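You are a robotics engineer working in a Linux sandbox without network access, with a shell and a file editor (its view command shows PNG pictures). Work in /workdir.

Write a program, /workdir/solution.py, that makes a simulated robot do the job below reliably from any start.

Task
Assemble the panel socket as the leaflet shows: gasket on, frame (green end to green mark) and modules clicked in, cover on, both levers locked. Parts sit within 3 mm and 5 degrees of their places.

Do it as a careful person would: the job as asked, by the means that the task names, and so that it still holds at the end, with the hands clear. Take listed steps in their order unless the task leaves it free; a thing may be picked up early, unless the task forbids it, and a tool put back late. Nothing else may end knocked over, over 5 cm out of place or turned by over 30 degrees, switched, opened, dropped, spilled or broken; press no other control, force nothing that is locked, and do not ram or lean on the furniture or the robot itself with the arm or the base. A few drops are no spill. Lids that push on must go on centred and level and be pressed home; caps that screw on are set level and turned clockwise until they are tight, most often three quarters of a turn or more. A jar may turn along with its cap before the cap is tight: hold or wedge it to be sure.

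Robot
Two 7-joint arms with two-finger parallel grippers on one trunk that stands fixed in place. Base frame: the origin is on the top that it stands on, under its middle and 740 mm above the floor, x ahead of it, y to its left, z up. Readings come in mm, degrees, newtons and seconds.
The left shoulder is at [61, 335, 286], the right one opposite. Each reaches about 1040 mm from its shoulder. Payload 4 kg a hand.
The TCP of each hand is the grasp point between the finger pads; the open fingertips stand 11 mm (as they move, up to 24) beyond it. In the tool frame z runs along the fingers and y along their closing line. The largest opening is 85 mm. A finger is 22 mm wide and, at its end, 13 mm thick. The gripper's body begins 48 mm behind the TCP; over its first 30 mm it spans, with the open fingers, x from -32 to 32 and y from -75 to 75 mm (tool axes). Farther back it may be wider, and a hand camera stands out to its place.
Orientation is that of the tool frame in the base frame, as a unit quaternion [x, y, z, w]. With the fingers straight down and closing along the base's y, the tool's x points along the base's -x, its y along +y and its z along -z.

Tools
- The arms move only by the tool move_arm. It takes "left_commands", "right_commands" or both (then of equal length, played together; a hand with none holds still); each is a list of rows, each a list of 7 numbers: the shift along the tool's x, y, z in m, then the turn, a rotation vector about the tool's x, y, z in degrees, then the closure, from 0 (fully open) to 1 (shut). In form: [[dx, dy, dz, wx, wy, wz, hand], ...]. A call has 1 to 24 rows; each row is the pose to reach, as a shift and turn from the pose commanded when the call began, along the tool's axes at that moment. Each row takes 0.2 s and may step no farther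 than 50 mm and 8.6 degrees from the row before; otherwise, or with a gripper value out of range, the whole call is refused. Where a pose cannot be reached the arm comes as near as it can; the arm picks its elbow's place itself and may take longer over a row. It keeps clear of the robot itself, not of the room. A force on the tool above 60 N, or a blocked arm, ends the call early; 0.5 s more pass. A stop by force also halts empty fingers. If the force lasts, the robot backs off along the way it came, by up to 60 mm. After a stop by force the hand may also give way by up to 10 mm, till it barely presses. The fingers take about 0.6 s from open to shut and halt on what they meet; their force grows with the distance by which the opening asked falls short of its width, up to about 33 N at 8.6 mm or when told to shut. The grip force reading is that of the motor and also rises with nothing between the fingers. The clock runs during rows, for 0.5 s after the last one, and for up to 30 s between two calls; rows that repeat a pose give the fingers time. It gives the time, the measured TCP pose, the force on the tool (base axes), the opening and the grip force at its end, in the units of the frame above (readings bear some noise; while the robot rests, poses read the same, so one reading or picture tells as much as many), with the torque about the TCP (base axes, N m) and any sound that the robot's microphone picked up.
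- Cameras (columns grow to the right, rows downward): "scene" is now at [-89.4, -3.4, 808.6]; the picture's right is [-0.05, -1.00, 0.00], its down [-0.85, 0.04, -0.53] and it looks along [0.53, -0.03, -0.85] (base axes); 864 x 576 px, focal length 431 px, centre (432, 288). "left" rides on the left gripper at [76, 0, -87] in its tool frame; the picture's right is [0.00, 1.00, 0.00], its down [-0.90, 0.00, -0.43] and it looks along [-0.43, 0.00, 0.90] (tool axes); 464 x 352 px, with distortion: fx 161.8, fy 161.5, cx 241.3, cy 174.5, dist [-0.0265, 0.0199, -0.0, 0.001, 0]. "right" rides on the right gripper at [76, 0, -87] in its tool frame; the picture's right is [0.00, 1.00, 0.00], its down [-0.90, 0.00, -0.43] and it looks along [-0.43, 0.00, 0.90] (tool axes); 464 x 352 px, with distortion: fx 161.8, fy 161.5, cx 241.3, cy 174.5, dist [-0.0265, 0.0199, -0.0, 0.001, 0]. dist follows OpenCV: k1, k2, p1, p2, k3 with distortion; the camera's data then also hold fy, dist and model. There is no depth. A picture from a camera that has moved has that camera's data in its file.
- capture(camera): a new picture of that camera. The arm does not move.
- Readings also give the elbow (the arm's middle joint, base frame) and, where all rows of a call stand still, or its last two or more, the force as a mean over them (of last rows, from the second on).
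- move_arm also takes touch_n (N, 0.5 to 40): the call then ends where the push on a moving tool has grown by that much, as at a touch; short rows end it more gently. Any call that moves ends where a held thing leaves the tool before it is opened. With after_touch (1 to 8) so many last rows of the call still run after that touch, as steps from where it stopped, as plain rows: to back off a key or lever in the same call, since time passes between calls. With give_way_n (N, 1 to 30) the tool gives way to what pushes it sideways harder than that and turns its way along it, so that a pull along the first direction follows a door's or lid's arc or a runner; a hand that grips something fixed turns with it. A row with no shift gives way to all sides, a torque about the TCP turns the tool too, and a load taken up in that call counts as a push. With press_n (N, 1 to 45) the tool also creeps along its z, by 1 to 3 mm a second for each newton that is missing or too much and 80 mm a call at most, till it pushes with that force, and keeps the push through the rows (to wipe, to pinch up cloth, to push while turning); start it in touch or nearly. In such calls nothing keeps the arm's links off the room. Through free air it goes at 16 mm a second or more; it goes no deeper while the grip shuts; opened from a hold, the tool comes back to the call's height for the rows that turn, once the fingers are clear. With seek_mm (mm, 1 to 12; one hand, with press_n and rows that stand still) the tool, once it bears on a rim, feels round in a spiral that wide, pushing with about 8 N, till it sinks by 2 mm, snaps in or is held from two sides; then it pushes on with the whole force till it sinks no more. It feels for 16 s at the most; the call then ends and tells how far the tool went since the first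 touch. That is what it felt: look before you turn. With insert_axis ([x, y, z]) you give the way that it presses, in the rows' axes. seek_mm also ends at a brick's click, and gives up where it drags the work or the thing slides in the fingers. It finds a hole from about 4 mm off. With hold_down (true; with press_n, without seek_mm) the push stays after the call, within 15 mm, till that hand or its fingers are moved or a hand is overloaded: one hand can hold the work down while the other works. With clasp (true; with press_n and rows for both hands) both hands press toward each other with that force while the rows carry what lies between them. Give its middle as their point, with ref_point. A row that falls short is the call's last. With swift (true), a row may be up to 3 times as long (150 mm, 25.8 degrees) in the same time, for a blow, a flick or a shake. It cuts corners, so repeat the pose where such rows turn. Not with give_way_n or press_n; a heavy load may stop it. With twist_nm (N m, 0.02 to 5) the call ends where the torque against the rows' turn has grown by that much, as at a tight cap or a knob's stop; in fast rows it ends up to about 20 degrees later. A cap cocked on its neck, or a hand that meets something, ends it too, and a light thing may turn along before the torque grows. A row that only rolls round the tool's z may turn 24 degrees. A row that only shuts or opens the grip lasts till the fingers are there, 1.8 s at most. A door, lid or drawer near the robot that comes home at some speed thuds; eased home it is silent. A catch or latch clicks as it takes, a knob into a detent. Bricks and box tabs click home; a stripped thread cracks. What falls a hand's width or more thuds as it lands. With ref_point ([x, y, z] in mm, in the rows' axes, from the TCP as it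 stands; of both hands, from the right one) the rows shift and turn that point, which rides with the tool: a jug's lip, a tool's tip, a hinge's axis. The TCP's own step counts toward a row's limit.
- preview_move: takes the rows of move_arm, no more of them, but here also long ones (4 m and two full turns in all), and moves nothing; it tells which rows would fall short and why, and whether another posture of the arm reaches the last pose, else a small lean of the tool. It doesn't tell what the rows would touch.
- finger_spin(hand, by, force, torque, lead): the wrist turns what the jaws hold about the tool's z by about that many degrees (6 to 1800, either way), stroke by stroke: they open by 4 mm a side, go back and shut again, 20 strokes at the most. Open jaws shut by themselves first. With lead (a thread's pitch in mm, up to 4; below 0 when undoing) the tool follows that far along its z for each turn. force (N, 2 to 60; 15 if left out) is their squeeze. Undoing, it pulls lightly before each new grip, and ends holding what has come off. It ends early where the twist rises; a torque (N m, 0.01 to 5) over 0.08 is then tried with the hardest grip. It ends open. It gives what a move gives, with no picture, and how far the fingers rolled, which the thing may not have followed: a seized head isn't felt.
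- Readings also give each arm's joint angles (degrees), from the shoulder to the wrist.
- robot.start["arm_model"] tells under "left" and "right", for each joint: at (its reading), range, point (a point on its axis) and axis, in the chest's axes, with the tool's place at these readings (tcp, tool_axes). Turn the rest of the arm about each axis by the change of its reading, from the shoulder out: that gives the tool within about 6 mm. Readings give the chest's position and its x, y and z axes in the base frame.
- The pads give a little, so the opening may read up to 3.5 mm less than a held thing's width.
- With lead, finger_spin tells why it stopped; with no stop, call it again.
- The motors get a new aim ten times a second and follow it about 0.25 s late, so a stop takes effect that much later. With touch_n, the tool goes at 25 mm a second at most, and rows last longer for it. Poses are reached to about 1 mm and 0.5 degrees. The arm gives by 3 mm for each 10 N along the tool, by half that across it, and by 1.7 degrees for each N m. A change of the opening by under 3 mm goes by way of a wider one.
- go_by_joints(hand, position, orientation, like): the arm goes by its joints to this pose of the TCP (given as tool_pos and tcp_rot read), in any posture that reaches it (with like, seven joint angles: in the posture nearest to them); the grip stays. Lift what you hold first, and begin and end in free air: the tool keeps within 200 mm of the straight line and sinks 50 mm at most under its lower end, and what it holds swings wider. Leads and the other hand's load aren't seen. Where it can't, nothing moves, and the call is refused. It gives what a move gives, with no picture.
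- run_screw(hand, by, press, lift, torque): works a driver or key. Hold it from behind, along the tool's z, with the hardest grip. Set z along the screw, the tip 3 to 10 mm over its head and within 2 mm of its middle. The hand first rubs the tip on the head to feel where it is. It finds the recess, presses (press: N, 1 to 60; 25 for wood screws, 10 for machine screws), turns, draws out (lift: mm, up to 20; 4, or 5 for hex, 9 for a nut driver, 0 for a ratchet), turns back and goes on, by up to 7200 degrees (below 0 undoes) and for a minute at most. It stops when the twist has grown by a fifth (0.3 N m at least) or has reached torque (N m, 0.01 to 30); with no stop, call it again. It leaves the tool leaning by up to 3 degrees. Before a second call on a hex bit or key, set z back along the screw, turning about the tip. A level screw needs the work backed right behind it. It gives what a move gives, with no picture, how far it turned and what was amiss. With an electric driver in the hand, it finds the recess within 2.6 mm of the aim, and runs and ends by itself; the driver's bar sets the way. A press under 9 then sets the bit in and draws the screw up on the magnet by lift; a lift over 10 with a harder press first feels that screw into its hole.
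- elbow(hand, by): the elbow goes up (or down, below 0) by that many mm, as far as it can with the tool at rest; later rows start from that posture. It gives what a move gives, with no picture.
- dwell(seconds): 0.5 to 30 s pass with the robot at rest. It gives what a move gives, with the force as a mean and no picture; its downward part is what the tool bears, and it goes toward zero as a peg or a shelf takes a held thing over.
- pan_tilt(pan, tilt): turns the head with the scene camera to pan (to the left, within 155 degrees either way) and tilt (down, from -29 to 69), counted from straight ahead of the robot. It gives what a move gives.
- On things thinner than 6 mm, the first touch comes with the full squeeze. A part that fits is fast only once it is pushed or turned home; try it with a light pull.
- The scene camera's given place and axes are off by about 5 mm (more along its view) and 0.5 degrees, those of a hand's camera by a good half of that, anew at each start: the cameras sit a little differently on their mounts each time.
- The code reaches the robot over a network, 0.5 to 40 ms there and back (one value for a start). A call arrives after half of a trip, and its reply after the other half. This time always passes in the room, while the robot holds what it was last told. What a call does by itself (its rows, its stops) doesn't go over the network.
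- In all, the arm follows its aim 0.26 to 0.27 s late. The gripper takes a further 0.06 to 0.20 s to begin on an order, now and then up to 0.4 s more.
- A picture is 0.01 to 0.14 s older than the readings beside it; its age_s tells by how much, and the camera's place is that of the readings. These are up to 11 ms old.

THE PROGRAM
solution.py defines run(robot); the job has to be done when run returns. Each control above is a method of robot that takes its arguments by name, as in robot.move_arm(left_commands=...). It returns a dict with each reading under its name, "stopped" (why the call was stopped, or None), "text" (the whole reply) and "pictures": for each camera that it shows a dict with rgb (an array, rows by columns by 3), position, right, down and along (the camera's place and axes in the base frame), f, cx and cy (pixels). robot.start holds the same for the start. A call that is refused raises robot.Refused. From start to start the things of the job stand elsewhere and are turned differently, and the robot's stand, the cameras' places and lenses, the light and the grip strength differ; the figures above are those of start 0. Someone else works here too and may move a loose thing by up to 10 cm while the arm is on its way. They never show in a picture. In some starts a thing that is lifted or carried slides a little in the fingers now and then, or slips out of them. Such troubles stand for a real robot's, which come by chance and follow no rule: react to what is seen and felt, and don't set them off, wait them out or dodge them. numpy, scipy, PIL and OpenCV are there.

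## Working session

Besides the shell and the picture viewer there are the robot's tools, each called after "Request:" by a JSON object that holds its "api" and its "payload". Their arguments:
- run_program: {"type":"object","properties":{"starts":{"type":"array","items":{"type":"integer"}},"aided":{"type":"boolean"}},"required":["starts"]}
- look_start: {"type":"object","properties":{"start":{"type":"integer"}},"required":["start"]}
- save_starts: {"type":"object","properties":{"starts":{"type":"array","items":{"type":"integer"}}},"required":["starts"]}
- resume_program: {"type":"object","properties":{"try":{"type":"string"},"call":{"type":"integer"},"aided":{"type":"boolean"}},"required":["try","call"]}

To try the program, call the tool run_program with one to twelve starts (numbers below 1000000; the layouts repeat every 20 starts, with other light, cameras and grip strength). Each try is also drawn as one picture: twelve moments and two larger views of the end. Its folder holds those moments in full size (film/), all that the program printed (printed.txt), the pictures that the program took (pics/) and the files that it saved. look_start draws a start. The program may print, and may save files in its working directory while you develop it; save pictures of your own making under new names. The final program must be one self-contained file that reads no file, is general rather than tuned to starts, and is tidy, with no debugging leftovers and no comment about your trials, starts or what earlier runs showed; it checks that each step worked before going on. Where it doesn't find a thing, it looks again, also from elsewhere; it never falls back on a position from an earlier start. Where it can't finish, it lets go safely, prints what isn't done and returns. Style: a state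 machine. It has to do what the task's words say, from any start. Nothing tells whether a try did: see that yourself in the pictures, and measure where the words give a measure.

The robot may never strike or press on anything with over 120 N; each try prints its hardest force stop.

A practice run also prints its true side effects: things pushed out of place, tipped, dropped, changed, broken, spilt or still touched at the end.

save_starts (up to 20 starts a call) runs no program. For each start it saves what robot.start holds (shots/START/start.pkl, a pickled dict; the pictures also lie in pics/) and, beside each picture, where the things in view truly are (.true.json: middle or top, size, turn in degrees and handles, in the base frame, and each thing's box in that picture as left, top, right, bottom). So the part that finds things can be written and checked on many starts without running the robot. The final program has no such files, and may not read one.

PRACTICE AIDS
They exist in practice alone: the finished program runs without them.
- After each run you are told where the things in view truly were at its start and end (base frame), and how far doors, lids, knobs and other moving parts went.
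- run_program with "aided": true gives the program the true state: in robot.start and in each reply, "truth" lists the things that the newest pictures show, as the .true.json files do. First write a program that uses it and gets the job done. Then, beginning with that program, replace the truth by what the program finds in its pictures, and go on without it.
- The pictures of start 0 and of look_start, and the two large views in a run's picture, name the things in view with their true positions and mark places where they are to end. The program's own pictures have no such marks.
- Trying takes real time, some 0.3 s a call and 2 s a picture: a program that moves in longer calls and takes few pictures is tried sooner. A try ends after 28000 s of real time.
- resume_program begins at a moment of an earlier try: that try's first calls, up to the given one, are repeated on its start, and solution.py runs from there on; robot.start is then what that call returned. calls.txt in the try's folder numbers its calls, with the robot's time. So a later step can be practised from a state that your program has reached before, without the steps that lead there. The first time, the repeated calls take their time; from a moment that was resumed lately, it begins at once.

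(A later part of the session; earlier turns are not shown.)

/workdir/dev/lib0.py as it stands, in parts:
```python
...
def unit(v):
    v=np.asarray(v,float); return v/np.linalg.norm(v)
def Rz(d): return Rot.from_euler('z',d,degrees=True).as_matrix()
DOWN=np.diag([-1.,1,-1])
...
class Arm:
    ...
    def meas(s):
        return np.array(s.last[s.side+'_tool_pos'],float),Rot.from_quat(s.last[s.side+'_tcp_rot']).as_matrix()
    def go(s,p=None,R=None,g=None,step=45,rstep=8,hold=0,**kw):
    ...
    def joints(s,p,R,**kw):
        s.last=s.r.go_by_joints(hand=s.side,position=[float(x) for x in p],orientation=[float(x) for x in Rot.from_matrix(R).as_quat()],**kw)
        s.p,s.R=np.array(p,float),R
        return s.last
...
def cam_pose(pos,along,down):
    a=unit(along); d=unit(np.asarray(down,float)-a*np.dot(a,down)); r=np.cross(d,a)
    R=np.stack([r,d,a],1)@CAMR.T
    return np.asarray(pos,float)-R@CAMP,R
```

Request:
{"api": "run_program", "payload": {"starts": [0], "aided": true}}

```text
start 0: the program ran to its end; ended at 9 s after 6 calls; force stops 0; side effects: none; picture: runs/003_start0/film.png
truly, at the start (base frame, mm): gasket middle [708.0, 126.0, 17.0], turned 70.0 degrees; socket cover middle [589.0, 178.0, 31.0], turned 150.0 degrees; module frame middle [412.0, 131.0, 11.0], turned 118.0 degrees; orange power module middle [319.0, -18.0, 17.0], turned -146.0 degrees; white signal module middle [375.0, -233.0, 17.0], turned -140.0 degrees; blue air module middle [247.0, 36.0, 17.0], turned -89.0 degrees; white signal module middle [504.0, 56.0, 17.0], turned 135.0 degrees; purple data module middle [440.0, -167.0, 17.0], turned -130.0 degrees; yellow brake module middle [157.0, -214.0, 17.0], turned -170.0 degrees; left locking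 lever middle [408.0, -87.0, 52.0], turned to 45.0 degrees (shut 0.0, open 45.0); leaflet middle [224.0, 242.0, 133.0], turned 48.0 degrees; module stand middle [272.0, -180.0, 6.0], turned 45.0 degrees; right locking lever middle [511.0, 16.0, 52.0], turned to 45.0 degrees (shut 0.0, open 45.0)
truly, at the end (base frame, mm): gasket middle [708.0, 126.0, 17.0], turned 70.0 degrees; socket cover middle [589.0, 178.0, 31.0], turned 150.0 degrees; module frame middle [412.0, 131.0, 11.0], turned 118.0 degrees; orange power module middle [319.0, -18.0, 17.0], turned -146.0 degrees; white signal module middle [375.0, -233.0, 17.0], turned -140.0 degrees; blue air module middle [247.0, 36.0, 17.0], turned -89.0 degrees; white signal module middle [504.0, 56.0, 17.0], turned 135.0 degrees; purple data module middle [440.0, -167.0, 17.0], turned -130.0 degrees; yellow brake module middle [157.0, -214.0, 17.0], turned -170.0 degrees; leaflet middle [224.0, 242.0, 133.0], turned 48.0 degrees; right locking lever middle [511.0, 16.0, 52.0], turned to 45.0 degrees (shut 0.0, open 45.0); left locking lever middle [408.0, -87.0, 52.0], turned to 45.0 degrees (shut 0.0, open 45.0); ribbed parts board middle [628.0, 155.0, 7.0], turned 70.0 degrees; module stand middle [272.0, -180.0, 6.0], turned 45.0 degrees
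truly, parts that move: left locking lever turns from 0 (shut) to 45 (open) degrees: 45 at the start, 45 to 45 on the way, 45 at the end; right locking lever turns from 0 (shut) to 45 (open) degrees: 45 at the start, 45 to 45 on the way, 45 at the end
t: 5.5
left_tool_pos: [449.3, 448.0, 448.7]
left_tcp_rot: [0.0, 1.0, 0.0, 0.0]
left_force: [0.7, 1.1, -0.2]
left_wrist_torque: [0.02, -0.02, 0.0]
left_width: 85.1
left_finger_force: 0.1
left_joint angles: [-55.7, 24.9, -69.1, 63.3, 24.2, 105.9, 175.5]
left_elbow: [147.5, 477.7, 670.8]
right_tool_pos: [446.9, -98.6, 329.6]
right_tcp_rot: [0.0, 1.0, -0.002, 0.0]
right_force: [0.2, 0.5, -2.0]
right_wrist_torque: [-0.02, 0.0, -0.01]
right_width: 85.3
right_finger_force: 0.1
right_joint angles: [-6.3, 32.6, -66.1, 77.1, 29.6, 88.8, 123.3]
right_elbow: [278.7, -362.9, 644.8]
right joints allow a turn about the tool's z of: [330.0, -80.0]
chest position: [-0.0, 0.0, 285.9]
chest axes: [[1.0, 0.0, 0.0], [0.0, 1.0, 0.0], [0.0, 0.0, 1.0]]
head pan, tilt: [-2.7, 58.0]
dict_keys(['stopped', 'text', 't', 'left_tool_pos', 'left_tcp_rot', 'left_force', 'left_wrist_torque', 'left_width', 'left_finger_force', 'left_joint angles', 'left_elbow', 'right_tool_pos', 'right_tcp_rot', 'right_force', 'right_wrist_torque', 'right_width', 'right_finger_force', 'right_joint angles', 'right_elbow', "right joints allow a turn about the tool's z of", 'chest position', 'chest axes', 'head pan, tilt', 'truth', 'pictures']) dict_keys([])
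[310.72993724 163.90801375 225.64138501] [[-1.22070678e-01  6.69130606e-01 -7.33012145e-01]
 [ 1.09912932e-01  7.43144825e-01  6.60007100e-01]
 [ 9.86365134e-01  2.77555756e-17 -1.64262299e-01]]
every row is in reach
t: 8.5
left_tool_pos: [449.3, 448.1, 448.7]
left_tcp_rot: [0.0, 1.0, 0.0, 0.0]
left_force: [0.2, 0.0, -0.1]
left_wrist_torque: [0.03, 0.05, 0.01]
left_width: 85.1
left_finger_force: 0.1
left_joint angles: [-55.8, 24.9, -69.1, 63.3, 24.2, 105.8, 175.6]
left_elbow: [147.5, 477.7, 670.8]
right_tool_pos: [310.8, 163.7, 225.5]
right_tcp_rot: [0.273, 0.713, 0.232, -0.603]
right_force: [0.7, -0.5, -0.1]
right_wrist_torque: [0.01, 0.01, -0.01]
right_width: 85.3
right_finger_force: 0.1
right_joint angles: [1.0, 78.8, -68.3, 80.6, -15.4, 59.8, 106.7]
right_elbow: [470.7, -329.9, 374.6]
chest position: [-0.0, 0.0, 285.9]
chest axes: [[1.0, 0.0, 0.0], [0.0, 1.0, 0.0], [0.0, 0.0, 1.0]]
head pan, tilt: [-2.7, 58.0]
taken dict_keys(['stopped', 'text', 'taken', 'truth', 'pictures'])
```

```bash
cd /workdir; ls -R runs/003_start0; cat runs/003_start0/calls.txt; python3 -c "
import cv2,glob
f=sorted(glob.glob('runs/003_start0/pics/*right.png'))[-1]
im=cv2.imread(f); cv2.imwrite('dev/v.png',cv2.resize(im,None,fx=3,fy=3,interpolation=cv2.INTER_CUBIC))"
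```

```text
runs/003_start0:
calls.txt
film
film.png
pics
printed.txt
solution.py

runs/003_start0/film:
00_0s.png
01_0s.png
02_5s.png
03_5s.png
04_5s.png
05_5s.png
06_9s.png
07_9s.png
08_9s.png
09_9s.png
10_9s.png
11_9s.png

runs/003_start0/pics:
000_left.json
000_left.png
000_right.json
000_right.png
000_scene.json
000_scene.png
006_right.json
006_right.png
007_scene.json
007_scene.png
1 3.7 s move_arm
2 5.5 s move_arm
3 5.5 s preview_move
4 8.5 s go_by_joints
5 8.5 s capture
6 8.6 s capture
```

View /workdir/dev/v.png

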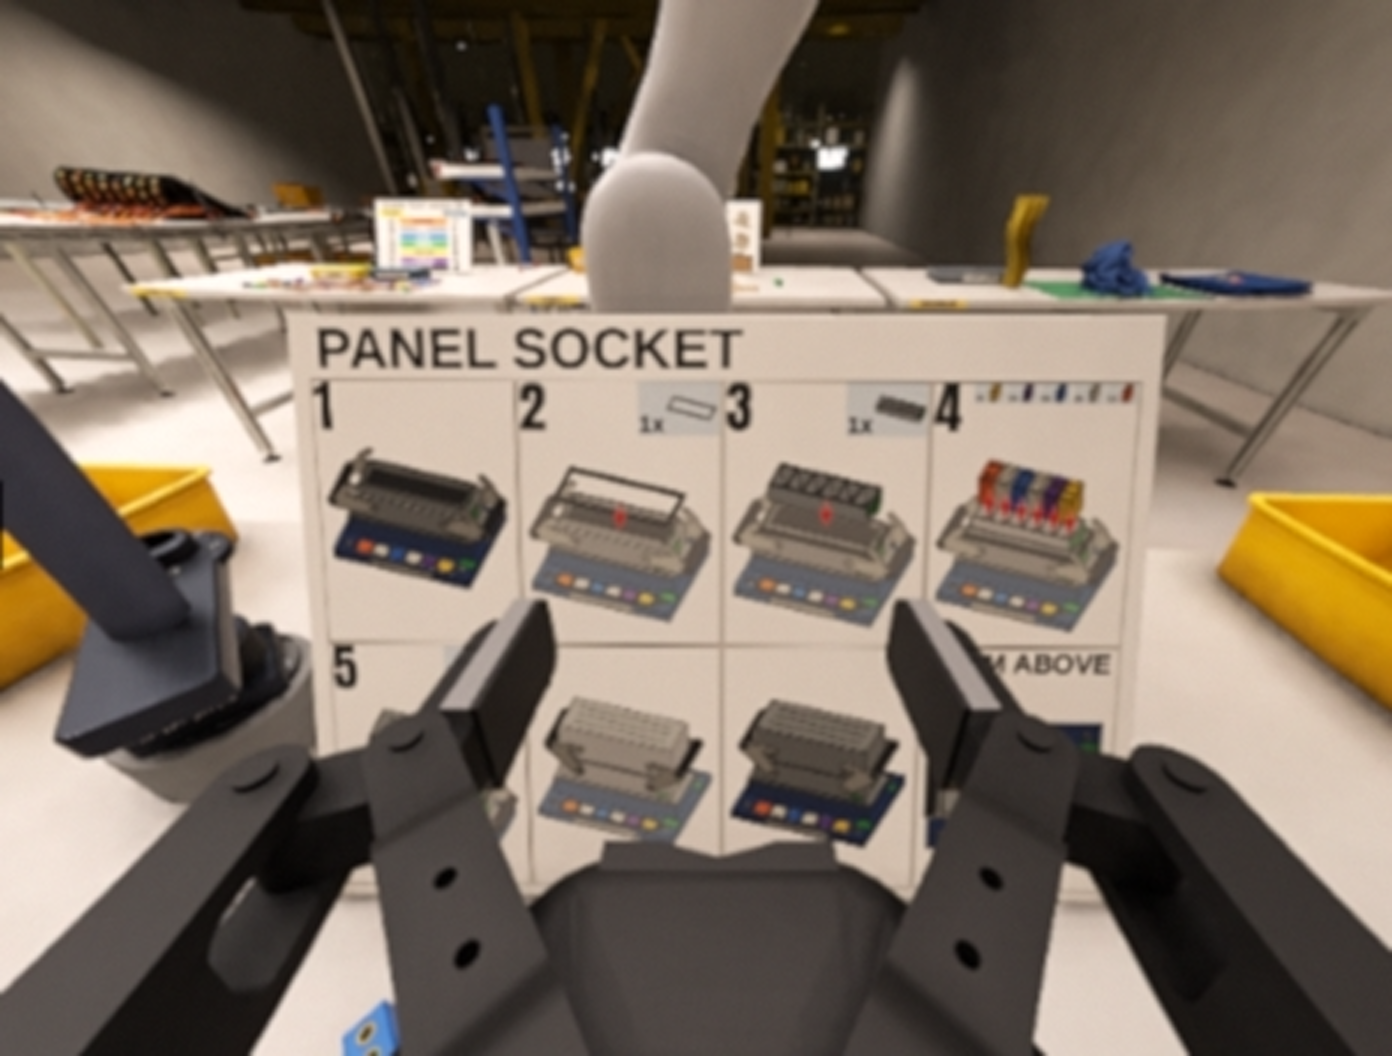

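View /workdir/runs/003_start0/film.png

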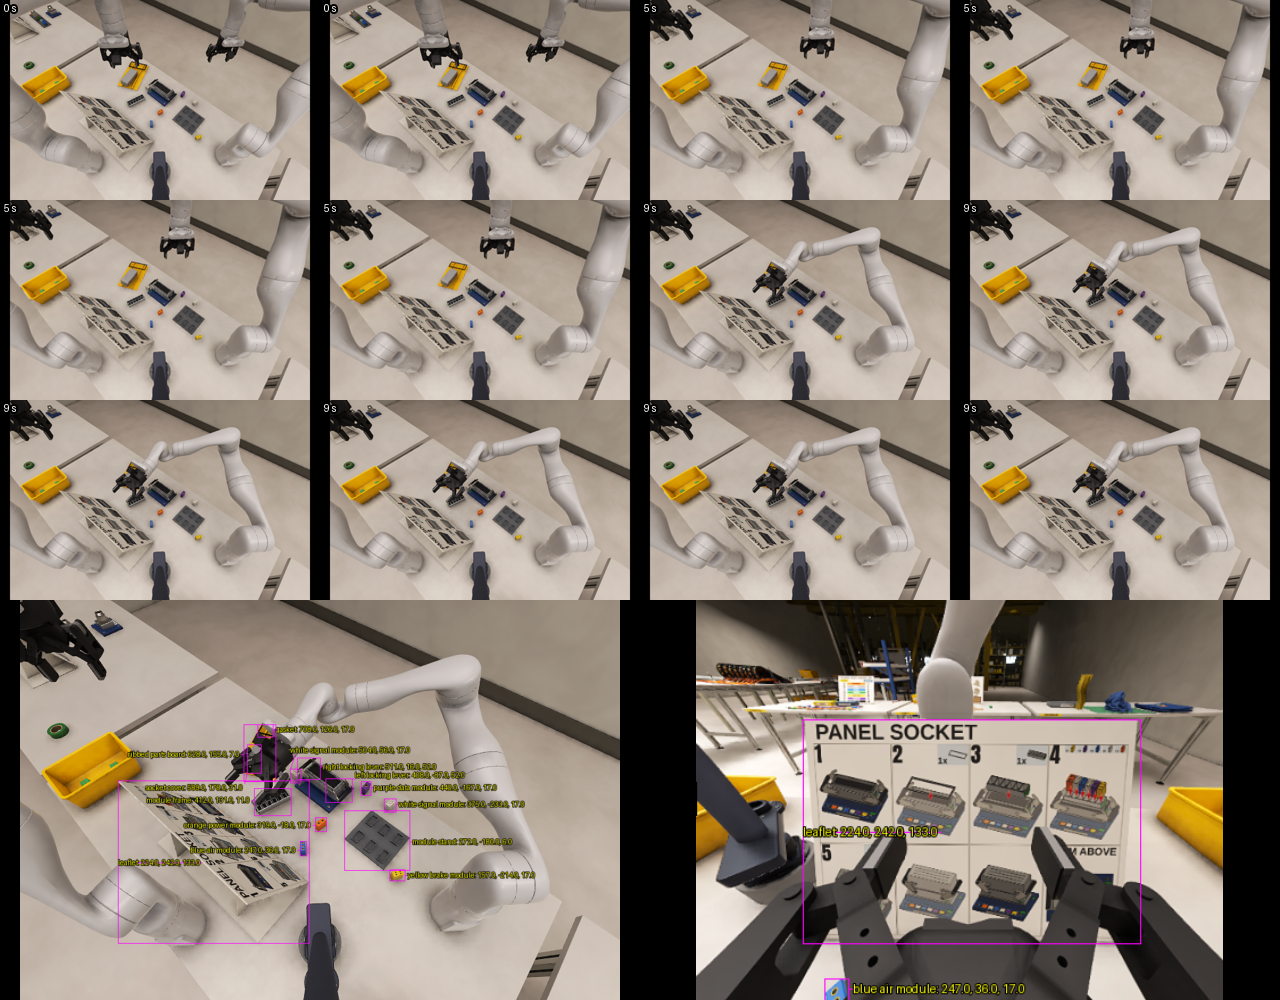

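```bash
cd /workdir; cat > dev/e2.py <<'E'
LOG=[]
def shot(A,tag):
    r=A.r.capture(camera=A.side); pic=r['pictures'][A.side]
    LOG.append(dict(tag=tag,pic=pic,tool=A.meas(),truth=r.get('truth')))
    pickle.dump(LOG,open('log.pkl','wb'))
def run(robot):
    A=Arm(robot,'right')
    c=np.array([224,242,133.]); u=np.array([np.cos(np.radians(48)),np.sin(np.radians(48)),0]); f=np.array([u[1],-u[0],0])
    t=np.radians(27)
    n=f*np.cos(t)+np.array([0,0,np.sin(t)]); up=-f*np.sin(t)+np.array([0,0,np.cos(t)])
    L=Arm(robot,'left')
    L.go([450,450,450])
    r=A.go([450,-100,330])
    p,R=cam_pose(c+n*260+up*40,-n,-up)
    A.joints(p,R)
    for a,b in [(-100,60),(100,60),(100,-50),(-100,-50)]:
        al=unit(-n-up*(0.2 if b<0 else 0.))
        p,R=cam_pose(c+n*(165)+up*(b+(30 if b<0 else -10))+u*a,al,-up)
        r=A.go(p,R,hold=2); print(p,A.meas()[0],r['stopped']); shot(A,f'leaf{a}_{b}')
    A.go([450,0,300])
    A.joints([460,-35,250],Rz(45)@DOWN)
    S=np.array([459.5,-35.5,40])
    for yaw in (45,135,225,-45):
        R=Rz(yaw)@DOWN
        A.joints([460,-35,250],R)
        for tilt,dist in ((0,165),(30,170),(50,180)):
            h=Rz(yaw)@np.array([1,0,0.])
            al=h*np.sin(np.radians(tilt))-np.array([0,0,1])*np.cos(np.radians(tilt))
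            if tilt==50: continue
            p,Q=cam_pose(S-al*dist+h*0,al,h)
            if tilt==30: p=p+h*25+[0,0,5]
            r=A.go(p,Q,hold=2); print(yaw,tilt,p,A.meas()[0],r['stopped']); shot(A,f'sock{yaw}_{tilt}')
        A.go([460,-35,250],R)
E
cat dev/lib0.py dev/e2.py > solution.py
```

```text
(no output)
```

Request:
{"api": "run_program", "payload": {"starts": [0], "aided": true}}

```text
start 0: the program ran to its end; ended at 64 s after 37 calls; force stops 0; side effects: none; picture: runs/004_start0/film.png
truly, at the start (base frame, mm): gasket middle [708.0, 126.0, 17.0], turned 70.0 degrees; socket cover middle [589.0, 178.0, 31.0], turned 150.0 degrees; module frame middle [412.0, 131.0, 11.0], turned 118.0 degrees; orange power module middle [319.0, -18.0, 17.0], turned -146.0 degrees; white signal module middle [375.0, -233.0, 17.0], turned -140.0 degrees; blue air module middle [247.0, 36.0, 17.0], turned -89.0 degrees; white signal module middle [504.0, 56.0, 17.0], turned 135.0 degrees; purple data module middle [440.0, -167.0, 17.0], turned -130.0 degrees; yellow brake module middle [157.0, -214.0, 17.0], turned -170.0 degrees; left locking lever middle [408.0, -87.0, 52.0], turned to 45.0 degrees (shut 0.0, open 45.0); leaflet middle [224.0, 242.0, 133.0], turned 48.0 degrees; module stand middle [272.0, -180.0, 6.0], turned 45.0 degrees; right locking lever middle [511.0, 16.0, 52.0], turned to 45.0 degrees (shut 0.0, open 45.0)
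truly, at the end (base frame, mm): gasket middle [708.0, 126.0, 17.0], turned 70.0 degrees; socket cover middle [589.0, 178.0, 31.0], turned 150.0 degrees; module frame middle [412.0, 131.0, 11.0], turned 118.0 degrees; orange power module middle [319.0, -18.0, 17.0], turned -146.0 degrees; white signal module middle [375.0, -233.0, 17.0], turned -140.0 degrees; blue air module middle [247.0, 36.0, 17.0], turned -89.0 degrees; white signal module middle [504.0, 56.0, 17.0], turned 135.0 degrees; purple data module middle [440.0, -167.0, 17.0], turned -130.0 degrees; yellow brake module middle [157.0, -214.0, 17.0], turned -170.0 degrees; right locking lever middle [511.0, 16.0, 52.0], turned to 45.0 degrees (shut 0.0, open 45.0); left locking lever middle [408.0, -87.0, 52.0], turned to 45.0 degrees (shut 0.0, open 45.0); module stand middle [272.0, -180.0, 6.0], turned 45.0 degrees; ribbed parts board middle [628.0, 155.0, 7.0], turned 70.0 degrees; leaflet middle [224.0, 242.0, 133.0], turned 48.0 degrees
truly, parts that move: left locking lever turns from 0 (shut) to 45 (open) degrees: 45 at the start, 45 to 45 on the way, 45 at the end; right locking lever turns from 0 (shut) to 45 (open) degrees: 45 at the start, 45 to 45 on the way, 45 at the end
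[186.27657212 141.40305407 174.2783479 ] [187.7 141.8 176. ] None
[320.10269339 290.03201917 174.2783479 ] [317.7 289.5 176.2] None
[356.34078044 257.40309903  96.74877289] [356.9 257.6  98.8] None
[222.51465917 108.77413393  96.74877289] [221.6 108.3  98.1] None
45 0 [481.45764545 -13.54235455  93.7374    ] [480.7 -14.1  94.2] None
45 30 [475.42674138 -19.57325862 111.39448055] [474.7 -19.4 111.6] None
135 0 [437.54235455 -13.54235455  93.7374    ] [440.4 -15.5  91.6] None
135 30 [443.57325862 -19.57325862 111.39448055] [444.1 -21.  110.7] None
225 0 [437.54235455 -57.45764545  93.7374    ] [437.7 -59.2  94.5] None
225 30 [443.57325862 -51.42674138 111.39448055] [443.7 -51.6 111.6] None
-45 0 [481.45764545 -57.45764545  93.7374    ] [482.  -56.2  93.7] None
-45 30 [475.42674138 -51.42674138 111.39448055] [475.1 -50.7 111.7] None
```

```bash
cd /workdir; ls runs/004_start0 ; cat > dev/sheet.py <<'E'
import sys,pickle,cv2,numpy as np
def sheet(ims,cols,out,scale=1,labels=None):
    ims=[cv2.resize(np.ascontiguousarray(i),None,fx=scale,fy=scale,interpolation=cv2.INTER_CUBIC) for i in ims]
    H=max(i.shape[0] for i in ims);W=max(i.shape[1] for i in ims)
    rows=(len(ims)+cols-1)//cols
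    S=np.zeros((rows*H,cols*W,3),np.uint8)
    for k,i in enumerate(ims):
        if i.ndim==2: i=np.dstack([i]*3)
        i=np.clip(i,0,255).astype(np.uint8).copy()
        if labels: cv2.putText(i,str(labels[k]),(3,14),0,0.5,(255,0,255),1)
        S[k//cols*H:k//cols*H+i.shape[0],k%cols*W:k%cols*W+i.shape[1]]=i
    cv2.imwrite(out,S[:,:,::-1])
E
python3 -c "
import sys; sys.path.insert(0,'dev')
from sheet import *
L=pickle.load(open('runs/004_start0/log.pkl','rb'))
sheet([l['pic']['rgb'][30:270,100:390] for l in L[:4]],2,'dev/v.png',3)
sheet([l['pic']['rgb'][60:290,110:380] for l in L[4:8]],2,'dev/v2.png',3.4)
sheet([l['pic']['rgb'][60:290,110:380] for l in L[8:12]],2,'dev/v3.png',3.4)
"
```

```text
calls.txt
film
film.png
log.pkl
pics
printed.txt
solution.py
```

View /workdir/dev/v.png

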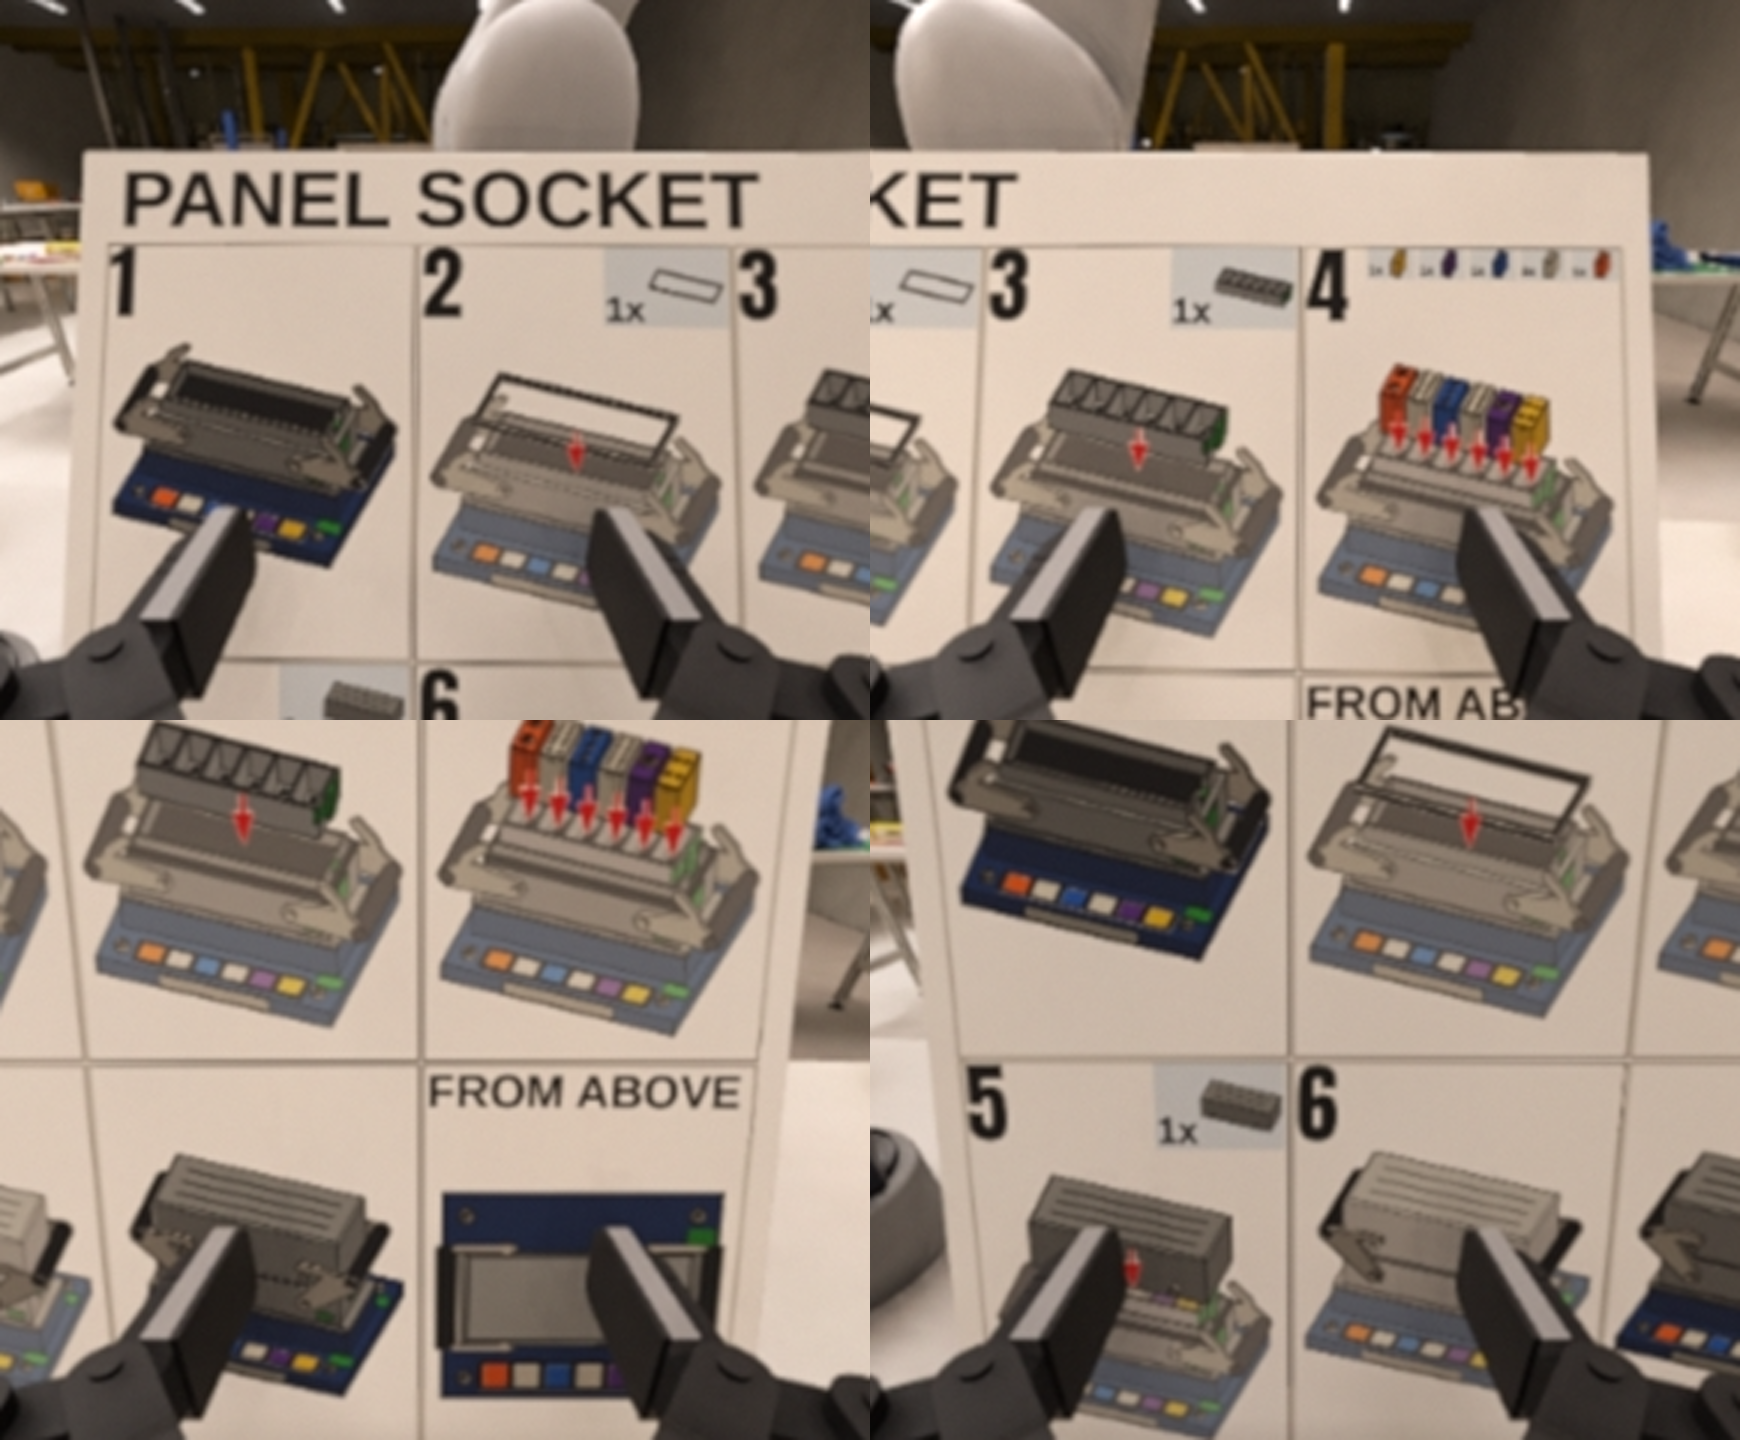

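View /workdir/dev/v2.png

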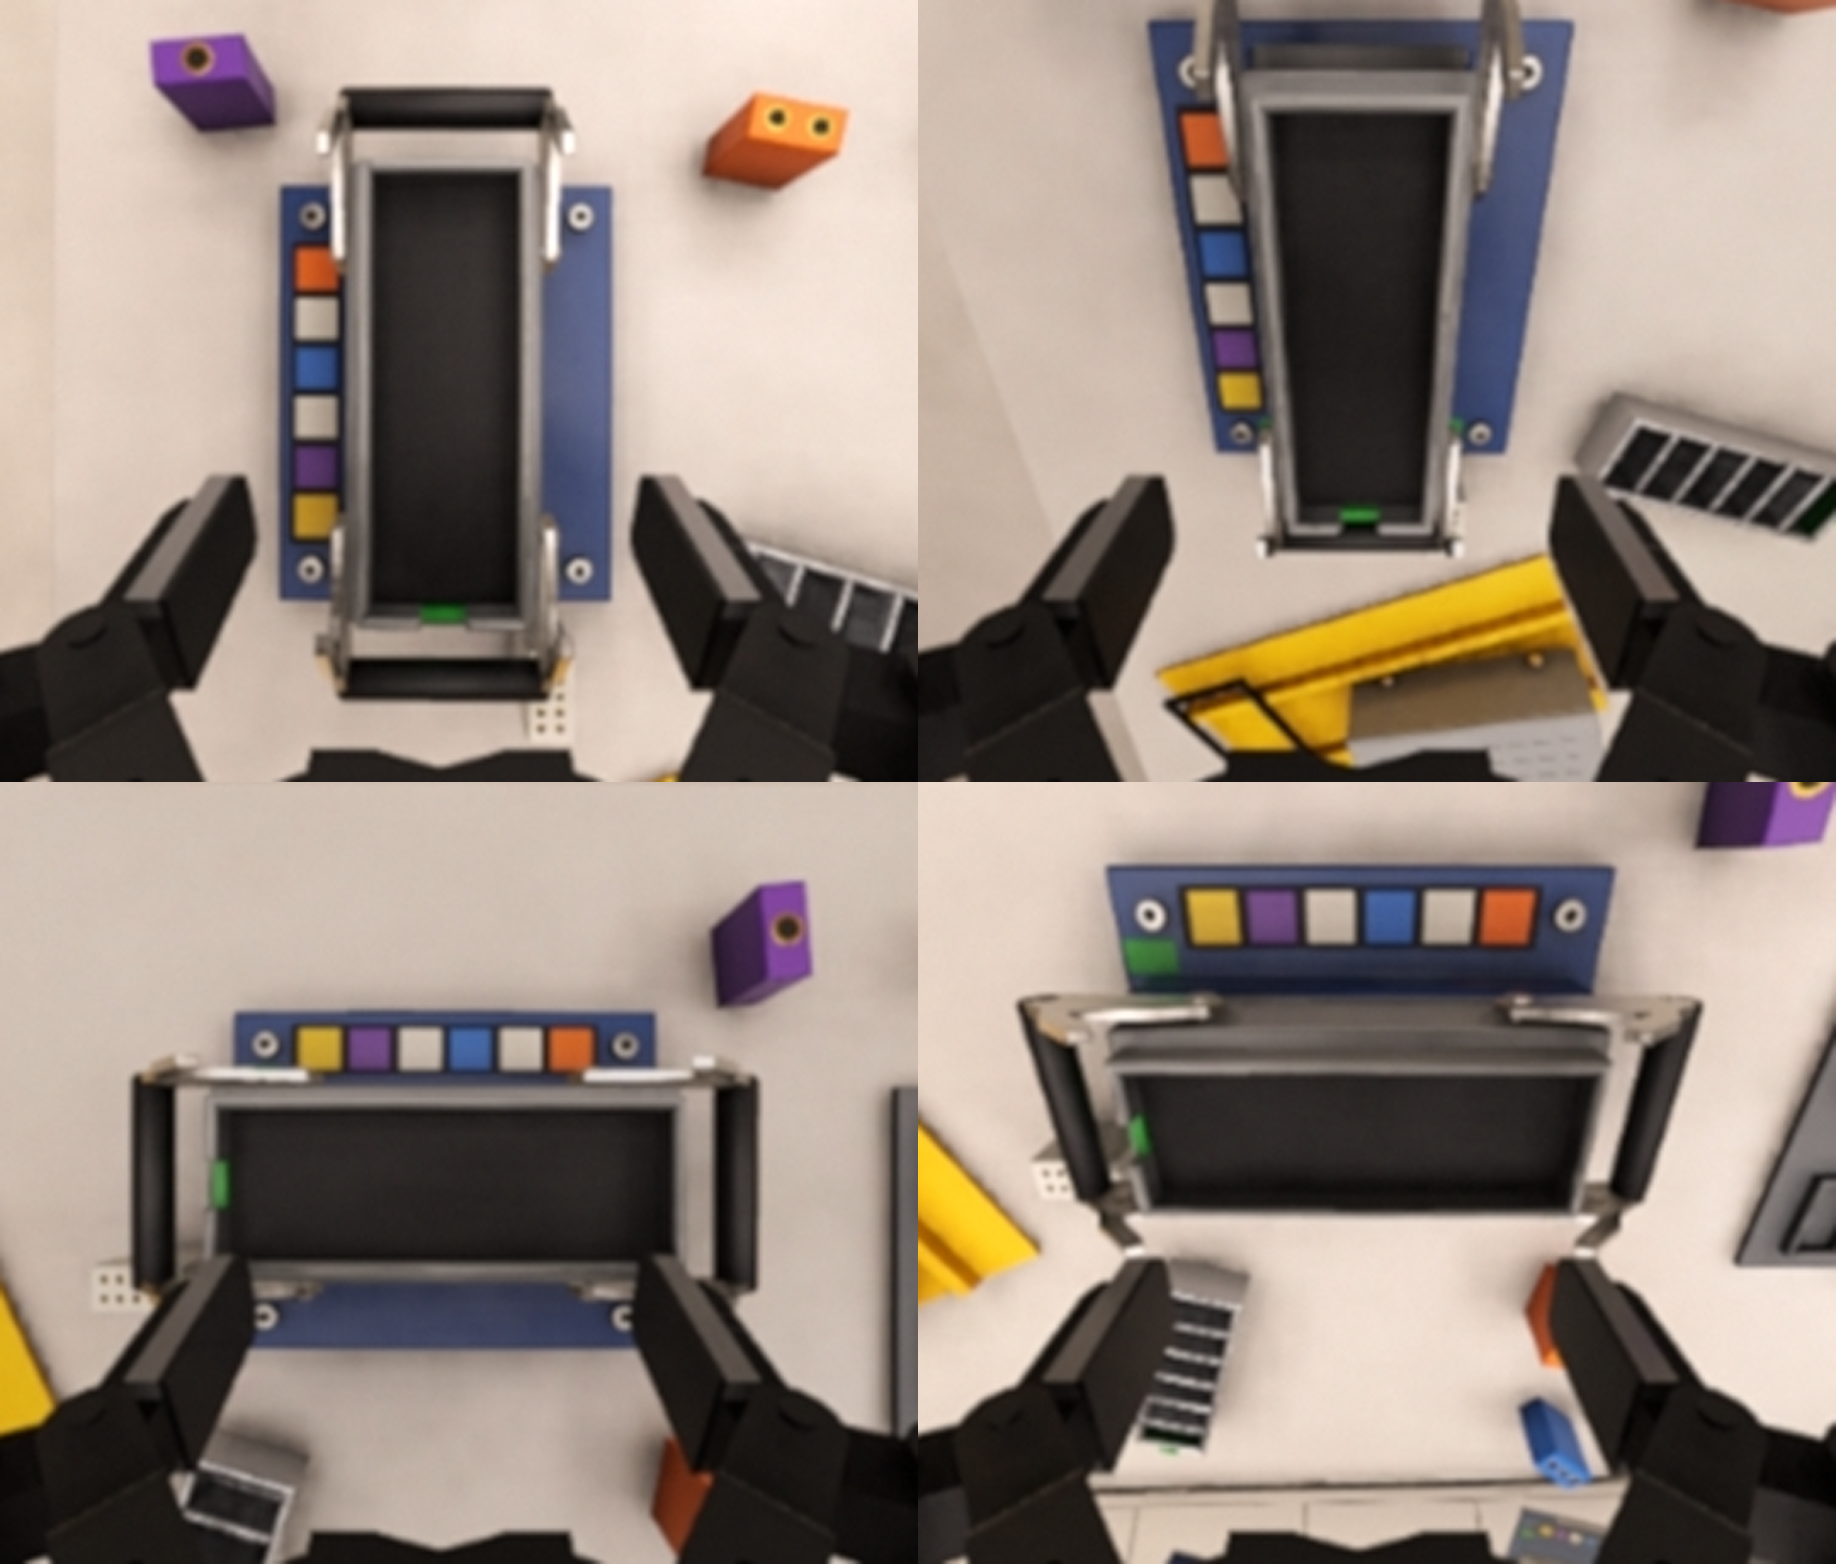

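```bash
cd /workdir; cat > dev/e3.py <<'E'
LOG=[]
def shot(A,tag):
    r=A.r.capture(camera=A.side); pic=r['pictures'][A.side]
    A.last=A.r.dwell(seconds=0.5)
    LOG.append(dict(tag=tag,pic=pic,tool=A.meas(),truth=r.get('truth')))
    pickle.dump(LOG,open('log.pkl','wb'))
def look(A,tgt,yaw,tilt,dist,tag,below=0,home=None):
    # camera on the side -h of the target, looking along h, tilted from the vertical
    h=Rz(yaw)@np.array([1,0,0.]); z=np.array([0,0,1.])
    d=h*np.sin(np.radians(tilt))-z*np.cos(np.radians(tilt))
    pos=np.asarray(tgt)-d*dist
    return pos,d,h
def view(A,tgt,yaw,tilt,dist,tag,off=0,flip=False):
    pos,d,h=look(A,tgt,yaw,tilt,dist,tag)
    t=np.radians(tilt+off); z=np.array([0,0,1.])
    al=h*np.sin(t)-z*np.cos(t)
    dn=h*np.cos(t)+z*np.sin(t)
    if flip: dn=-dn
    p,R=cam_pose(pos,al,dn)
    try:
        A.go([A.p[0],A.p[1],max(A.p[2],200)])
        A.joints([p[0],p[1],max(200,p[2])],R)
        r=A.go(p,R,hold=3); print(tag,p.round(1),A.meas()[0],r['stopped']); shot(A,tag)
    except A.r.Refused as e: print(tag,e)
def run(robot):
    A=Arm(robot,'right')
    L=Arm(robot,'left')
    L.go([450,500,450])
    r=A.go([450,-100,330])
    S=np.array([459.5,-35.5,50])
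    view(A,S,135,55,120,'sock side55',off=25)
    view(A,S,135,75,125,'sock side75',off=30)
    view(A,S+[35,35,0],135,70,100,'sock lever',off=35)
    view(A,S+[-40,-40,0],45,60,110,'sock end',off=30)
    view(A,S+[40,40,0],225,45,110,'sock end green',off=30)
    view(A,S,135,0,95,'sock top',off=35)
    F=np.array([412,131,11.])
    view(A,F,28,0,105,'frame top',off=30)
    view(A,F,208,0,105,'frame top2',off=30)
    view(A,F,208,45,110,'frame side',off=30)
    view(A,F,118,40,120,'frame end',off=30)
    view(A,F,-62,30,120,'frame end2',off=30)
    G=np.array([708,126,17.])
    view(A,G,160,0,110,'gasket top',off=30)
    view(A,G,160,55,120,'gasket side',off=30)
    view(A,G,70,55,140,'gasket end',off=30)
    C=np.array([589,178,31.])
    view(A,C,60,0,140,'cover top',off=30)
    view(A,C,60,45,140,'cover side',off=30)
    view(A,C,240,45,140,'cover side2',off=30)
    M=np.array([157,-214,17.])
    view(A,M,-170,55,90,'yellow',off=35)
    view(A,M,100,55,90,'yellow2',off=35)
    view(A,[375,-233,17],-140+180,55,90,'white',off=35)
    view(A,[375,-233,17],-140+270,55,90,'white2',off=35)
    view(A,[272,-180,6],45,30,150,'stand',off=25)
    A.go([A.p[0],A.p[1],250])
E
cat dev/lib0.py dev/e3.py > solution.py
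```

```text
(no output)
```

Request:
{"api": "run_program", "payload": {"starts": [0], "aided": true}}

```text
start 0: the program ran to its end; ended at 131 s after 86 calls; force stops 0; side effects: none; picture: runs/005_start0/film.png
truly, at the start (base frame, mm): gasket middle [708.0, 126.0, 17.0], turned 70.0 degrees; socket cover middle [589.0, 178.0, 31.0], turned 150.0 degrees; module frame middle [412.0, 131.0, 11.0], turned 118.0 degrees; orange power module middle [319.0, -18.0, 17.0], turned -146.0 degrees; white signal module middle [375.0, -233.0, 17.0], turned -140.0 degrees; blue air module middle [247.0, 36.0, 17.0], turned -89.0 degrees; white signal module middle [504.0, 56.0, 17.0], turned 135.0 degrees; purple data module middle [440.0, -167.0, 17.0], turned -130.0 degrees; yellow brake module middle [157.0, -214.0, 17.0], turned -170.0 degrees; left locking lever middle [408.0, -87.0, 52.0], turned to 45.0 degrees (shut 0.0, open 45.0); leaflet middle [224.0, 242.0, 133.0], turned 48.0 degrees; module stand middle [272.0, -180.0, 6.0], turned 45.0 degrees; right locking lever middle [511.0, 16.0, 52.0], turned to 45.0 degrees (shut 0.0, open 45.0)
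truly, at the end (base frame, mm): gasket middle [708.0, 126.0, 17.0], turned 70.0 degrees; socket cover middle [589.0, 178.0, 31.0], turned 150.0 degrees; module frame middle [412.0, 131.0, 11.0], turned 118.0 degrees; orange power module middle [319.0, -18.0, 17.0], turned -146.0 degrees; white signal module middle [375.0, -233.0, 17.0], turned -140.0 degrees; blue air module middle [247.0, 36.0, 17.0], turned -89.0 degrees; white signal module middle [504.0, 56.0, 17.0], turned 135.0 degrees; purple data module middle [440.0, -167.0, 17.0], turned -130.0 degrees; yellow brake module middle [157.0, -214.0, 17.0], turned -170.0 degrees; left locking lever middle [408.0, -87.0, 52.0], turned to 45.0 degrees (shut 0.0, open 45.0); module stand middle [272.0, -180.0, 6.0], turned 45.0 degrees; right locking lever middle [511.0, 16.0, 52.0], turned to 45.0 degrees (shut 0.0, open 45.0)
truly, parts that move: left locking lever turns from 0 (shut) to 45 (open) degrees: 45 at the start, 45 to 45 on the way, 45 at the end; right locking lever turns from 0 (shut) to 45 (open) degrees: 45 at the start, 45 to 45 on the way, 45 at the end
sock side55 [447.7 -23.7 130.1] [441.8 -25.4 131. ] None
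sock side75 [474.6 -50.6 141.1] [474.9 -51.8 143.2] None
sock lever [490.6   3.4 143. ] [489.6   5.8 143.5] None
sock end it found no way there; nothing moved
sock end green it found no way there; nothing moved
sock top [396.4  27.6  71.7] [395.5  27.1  70.1] None
frame top [484.9 169.7  35.2] [485.1 167.5  36.3] None
frame top2 [339.1  92.3  35.2] [337.8  93.2  36.1] None
frame side it found no way there; nothing moved
frame end [394.1 164.6  94.1] [392.3 166.4  93.3] None
frame end2 [436.4  85.2  86.2] [437.8  86.5  86.3] None
gasket top it found no way there; nothing moved
gasket side it found no way there; nothing moved
gasket end [707.6 124.9 118.5] [708.5 125.3 121.3] None
cover top it found no way there; nothing moved
cover side [597.3 192.3 131.2] [597.2 190.7 132.1] None
cover side2 it found no way there; nothing moved
yellow [ 120.  -220.5   99.7] [ 115.7 -220.6  100.5] None
yellow2 it found no way there; nothing moved
white it found no way there; nothing moved
white2 [ 350.9 -204.2   99.7] [ 350.9 -205.3  100.2] None
stand [ 296.  -156.    97.5] [ 297.5 -155.2  199.2] None
```

```bash
cd /workdir; python3 -c "
import sys; sys.path.insert(0,'dev')
from sheet import *
L=pickle.load(open('runs/005_start0/log.pkl','rb'))
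print([l['tag'] for l in L])
sheet([l['pic']['rgb'][0:240,60:420] for l in L[:4]],2,'dev/v.png',2.6)
sheet([l['pic']['rgb'][0:240,90:390] for l in L[4:8]],2,'dev/v2.png',3)
sheet([l['pic']['rgb'][0:240,110:370] for l in L[8:]],3,'dev/v3.png',2.5)
"
```

```text
['sock side55', 'sock side75', 'sock lever', 'sock top', 'frame top', 'frame top2', 'frame end', 'frame end2', 'gasket end', 'cover side', 'yellow', 'white2', 'stand']
```

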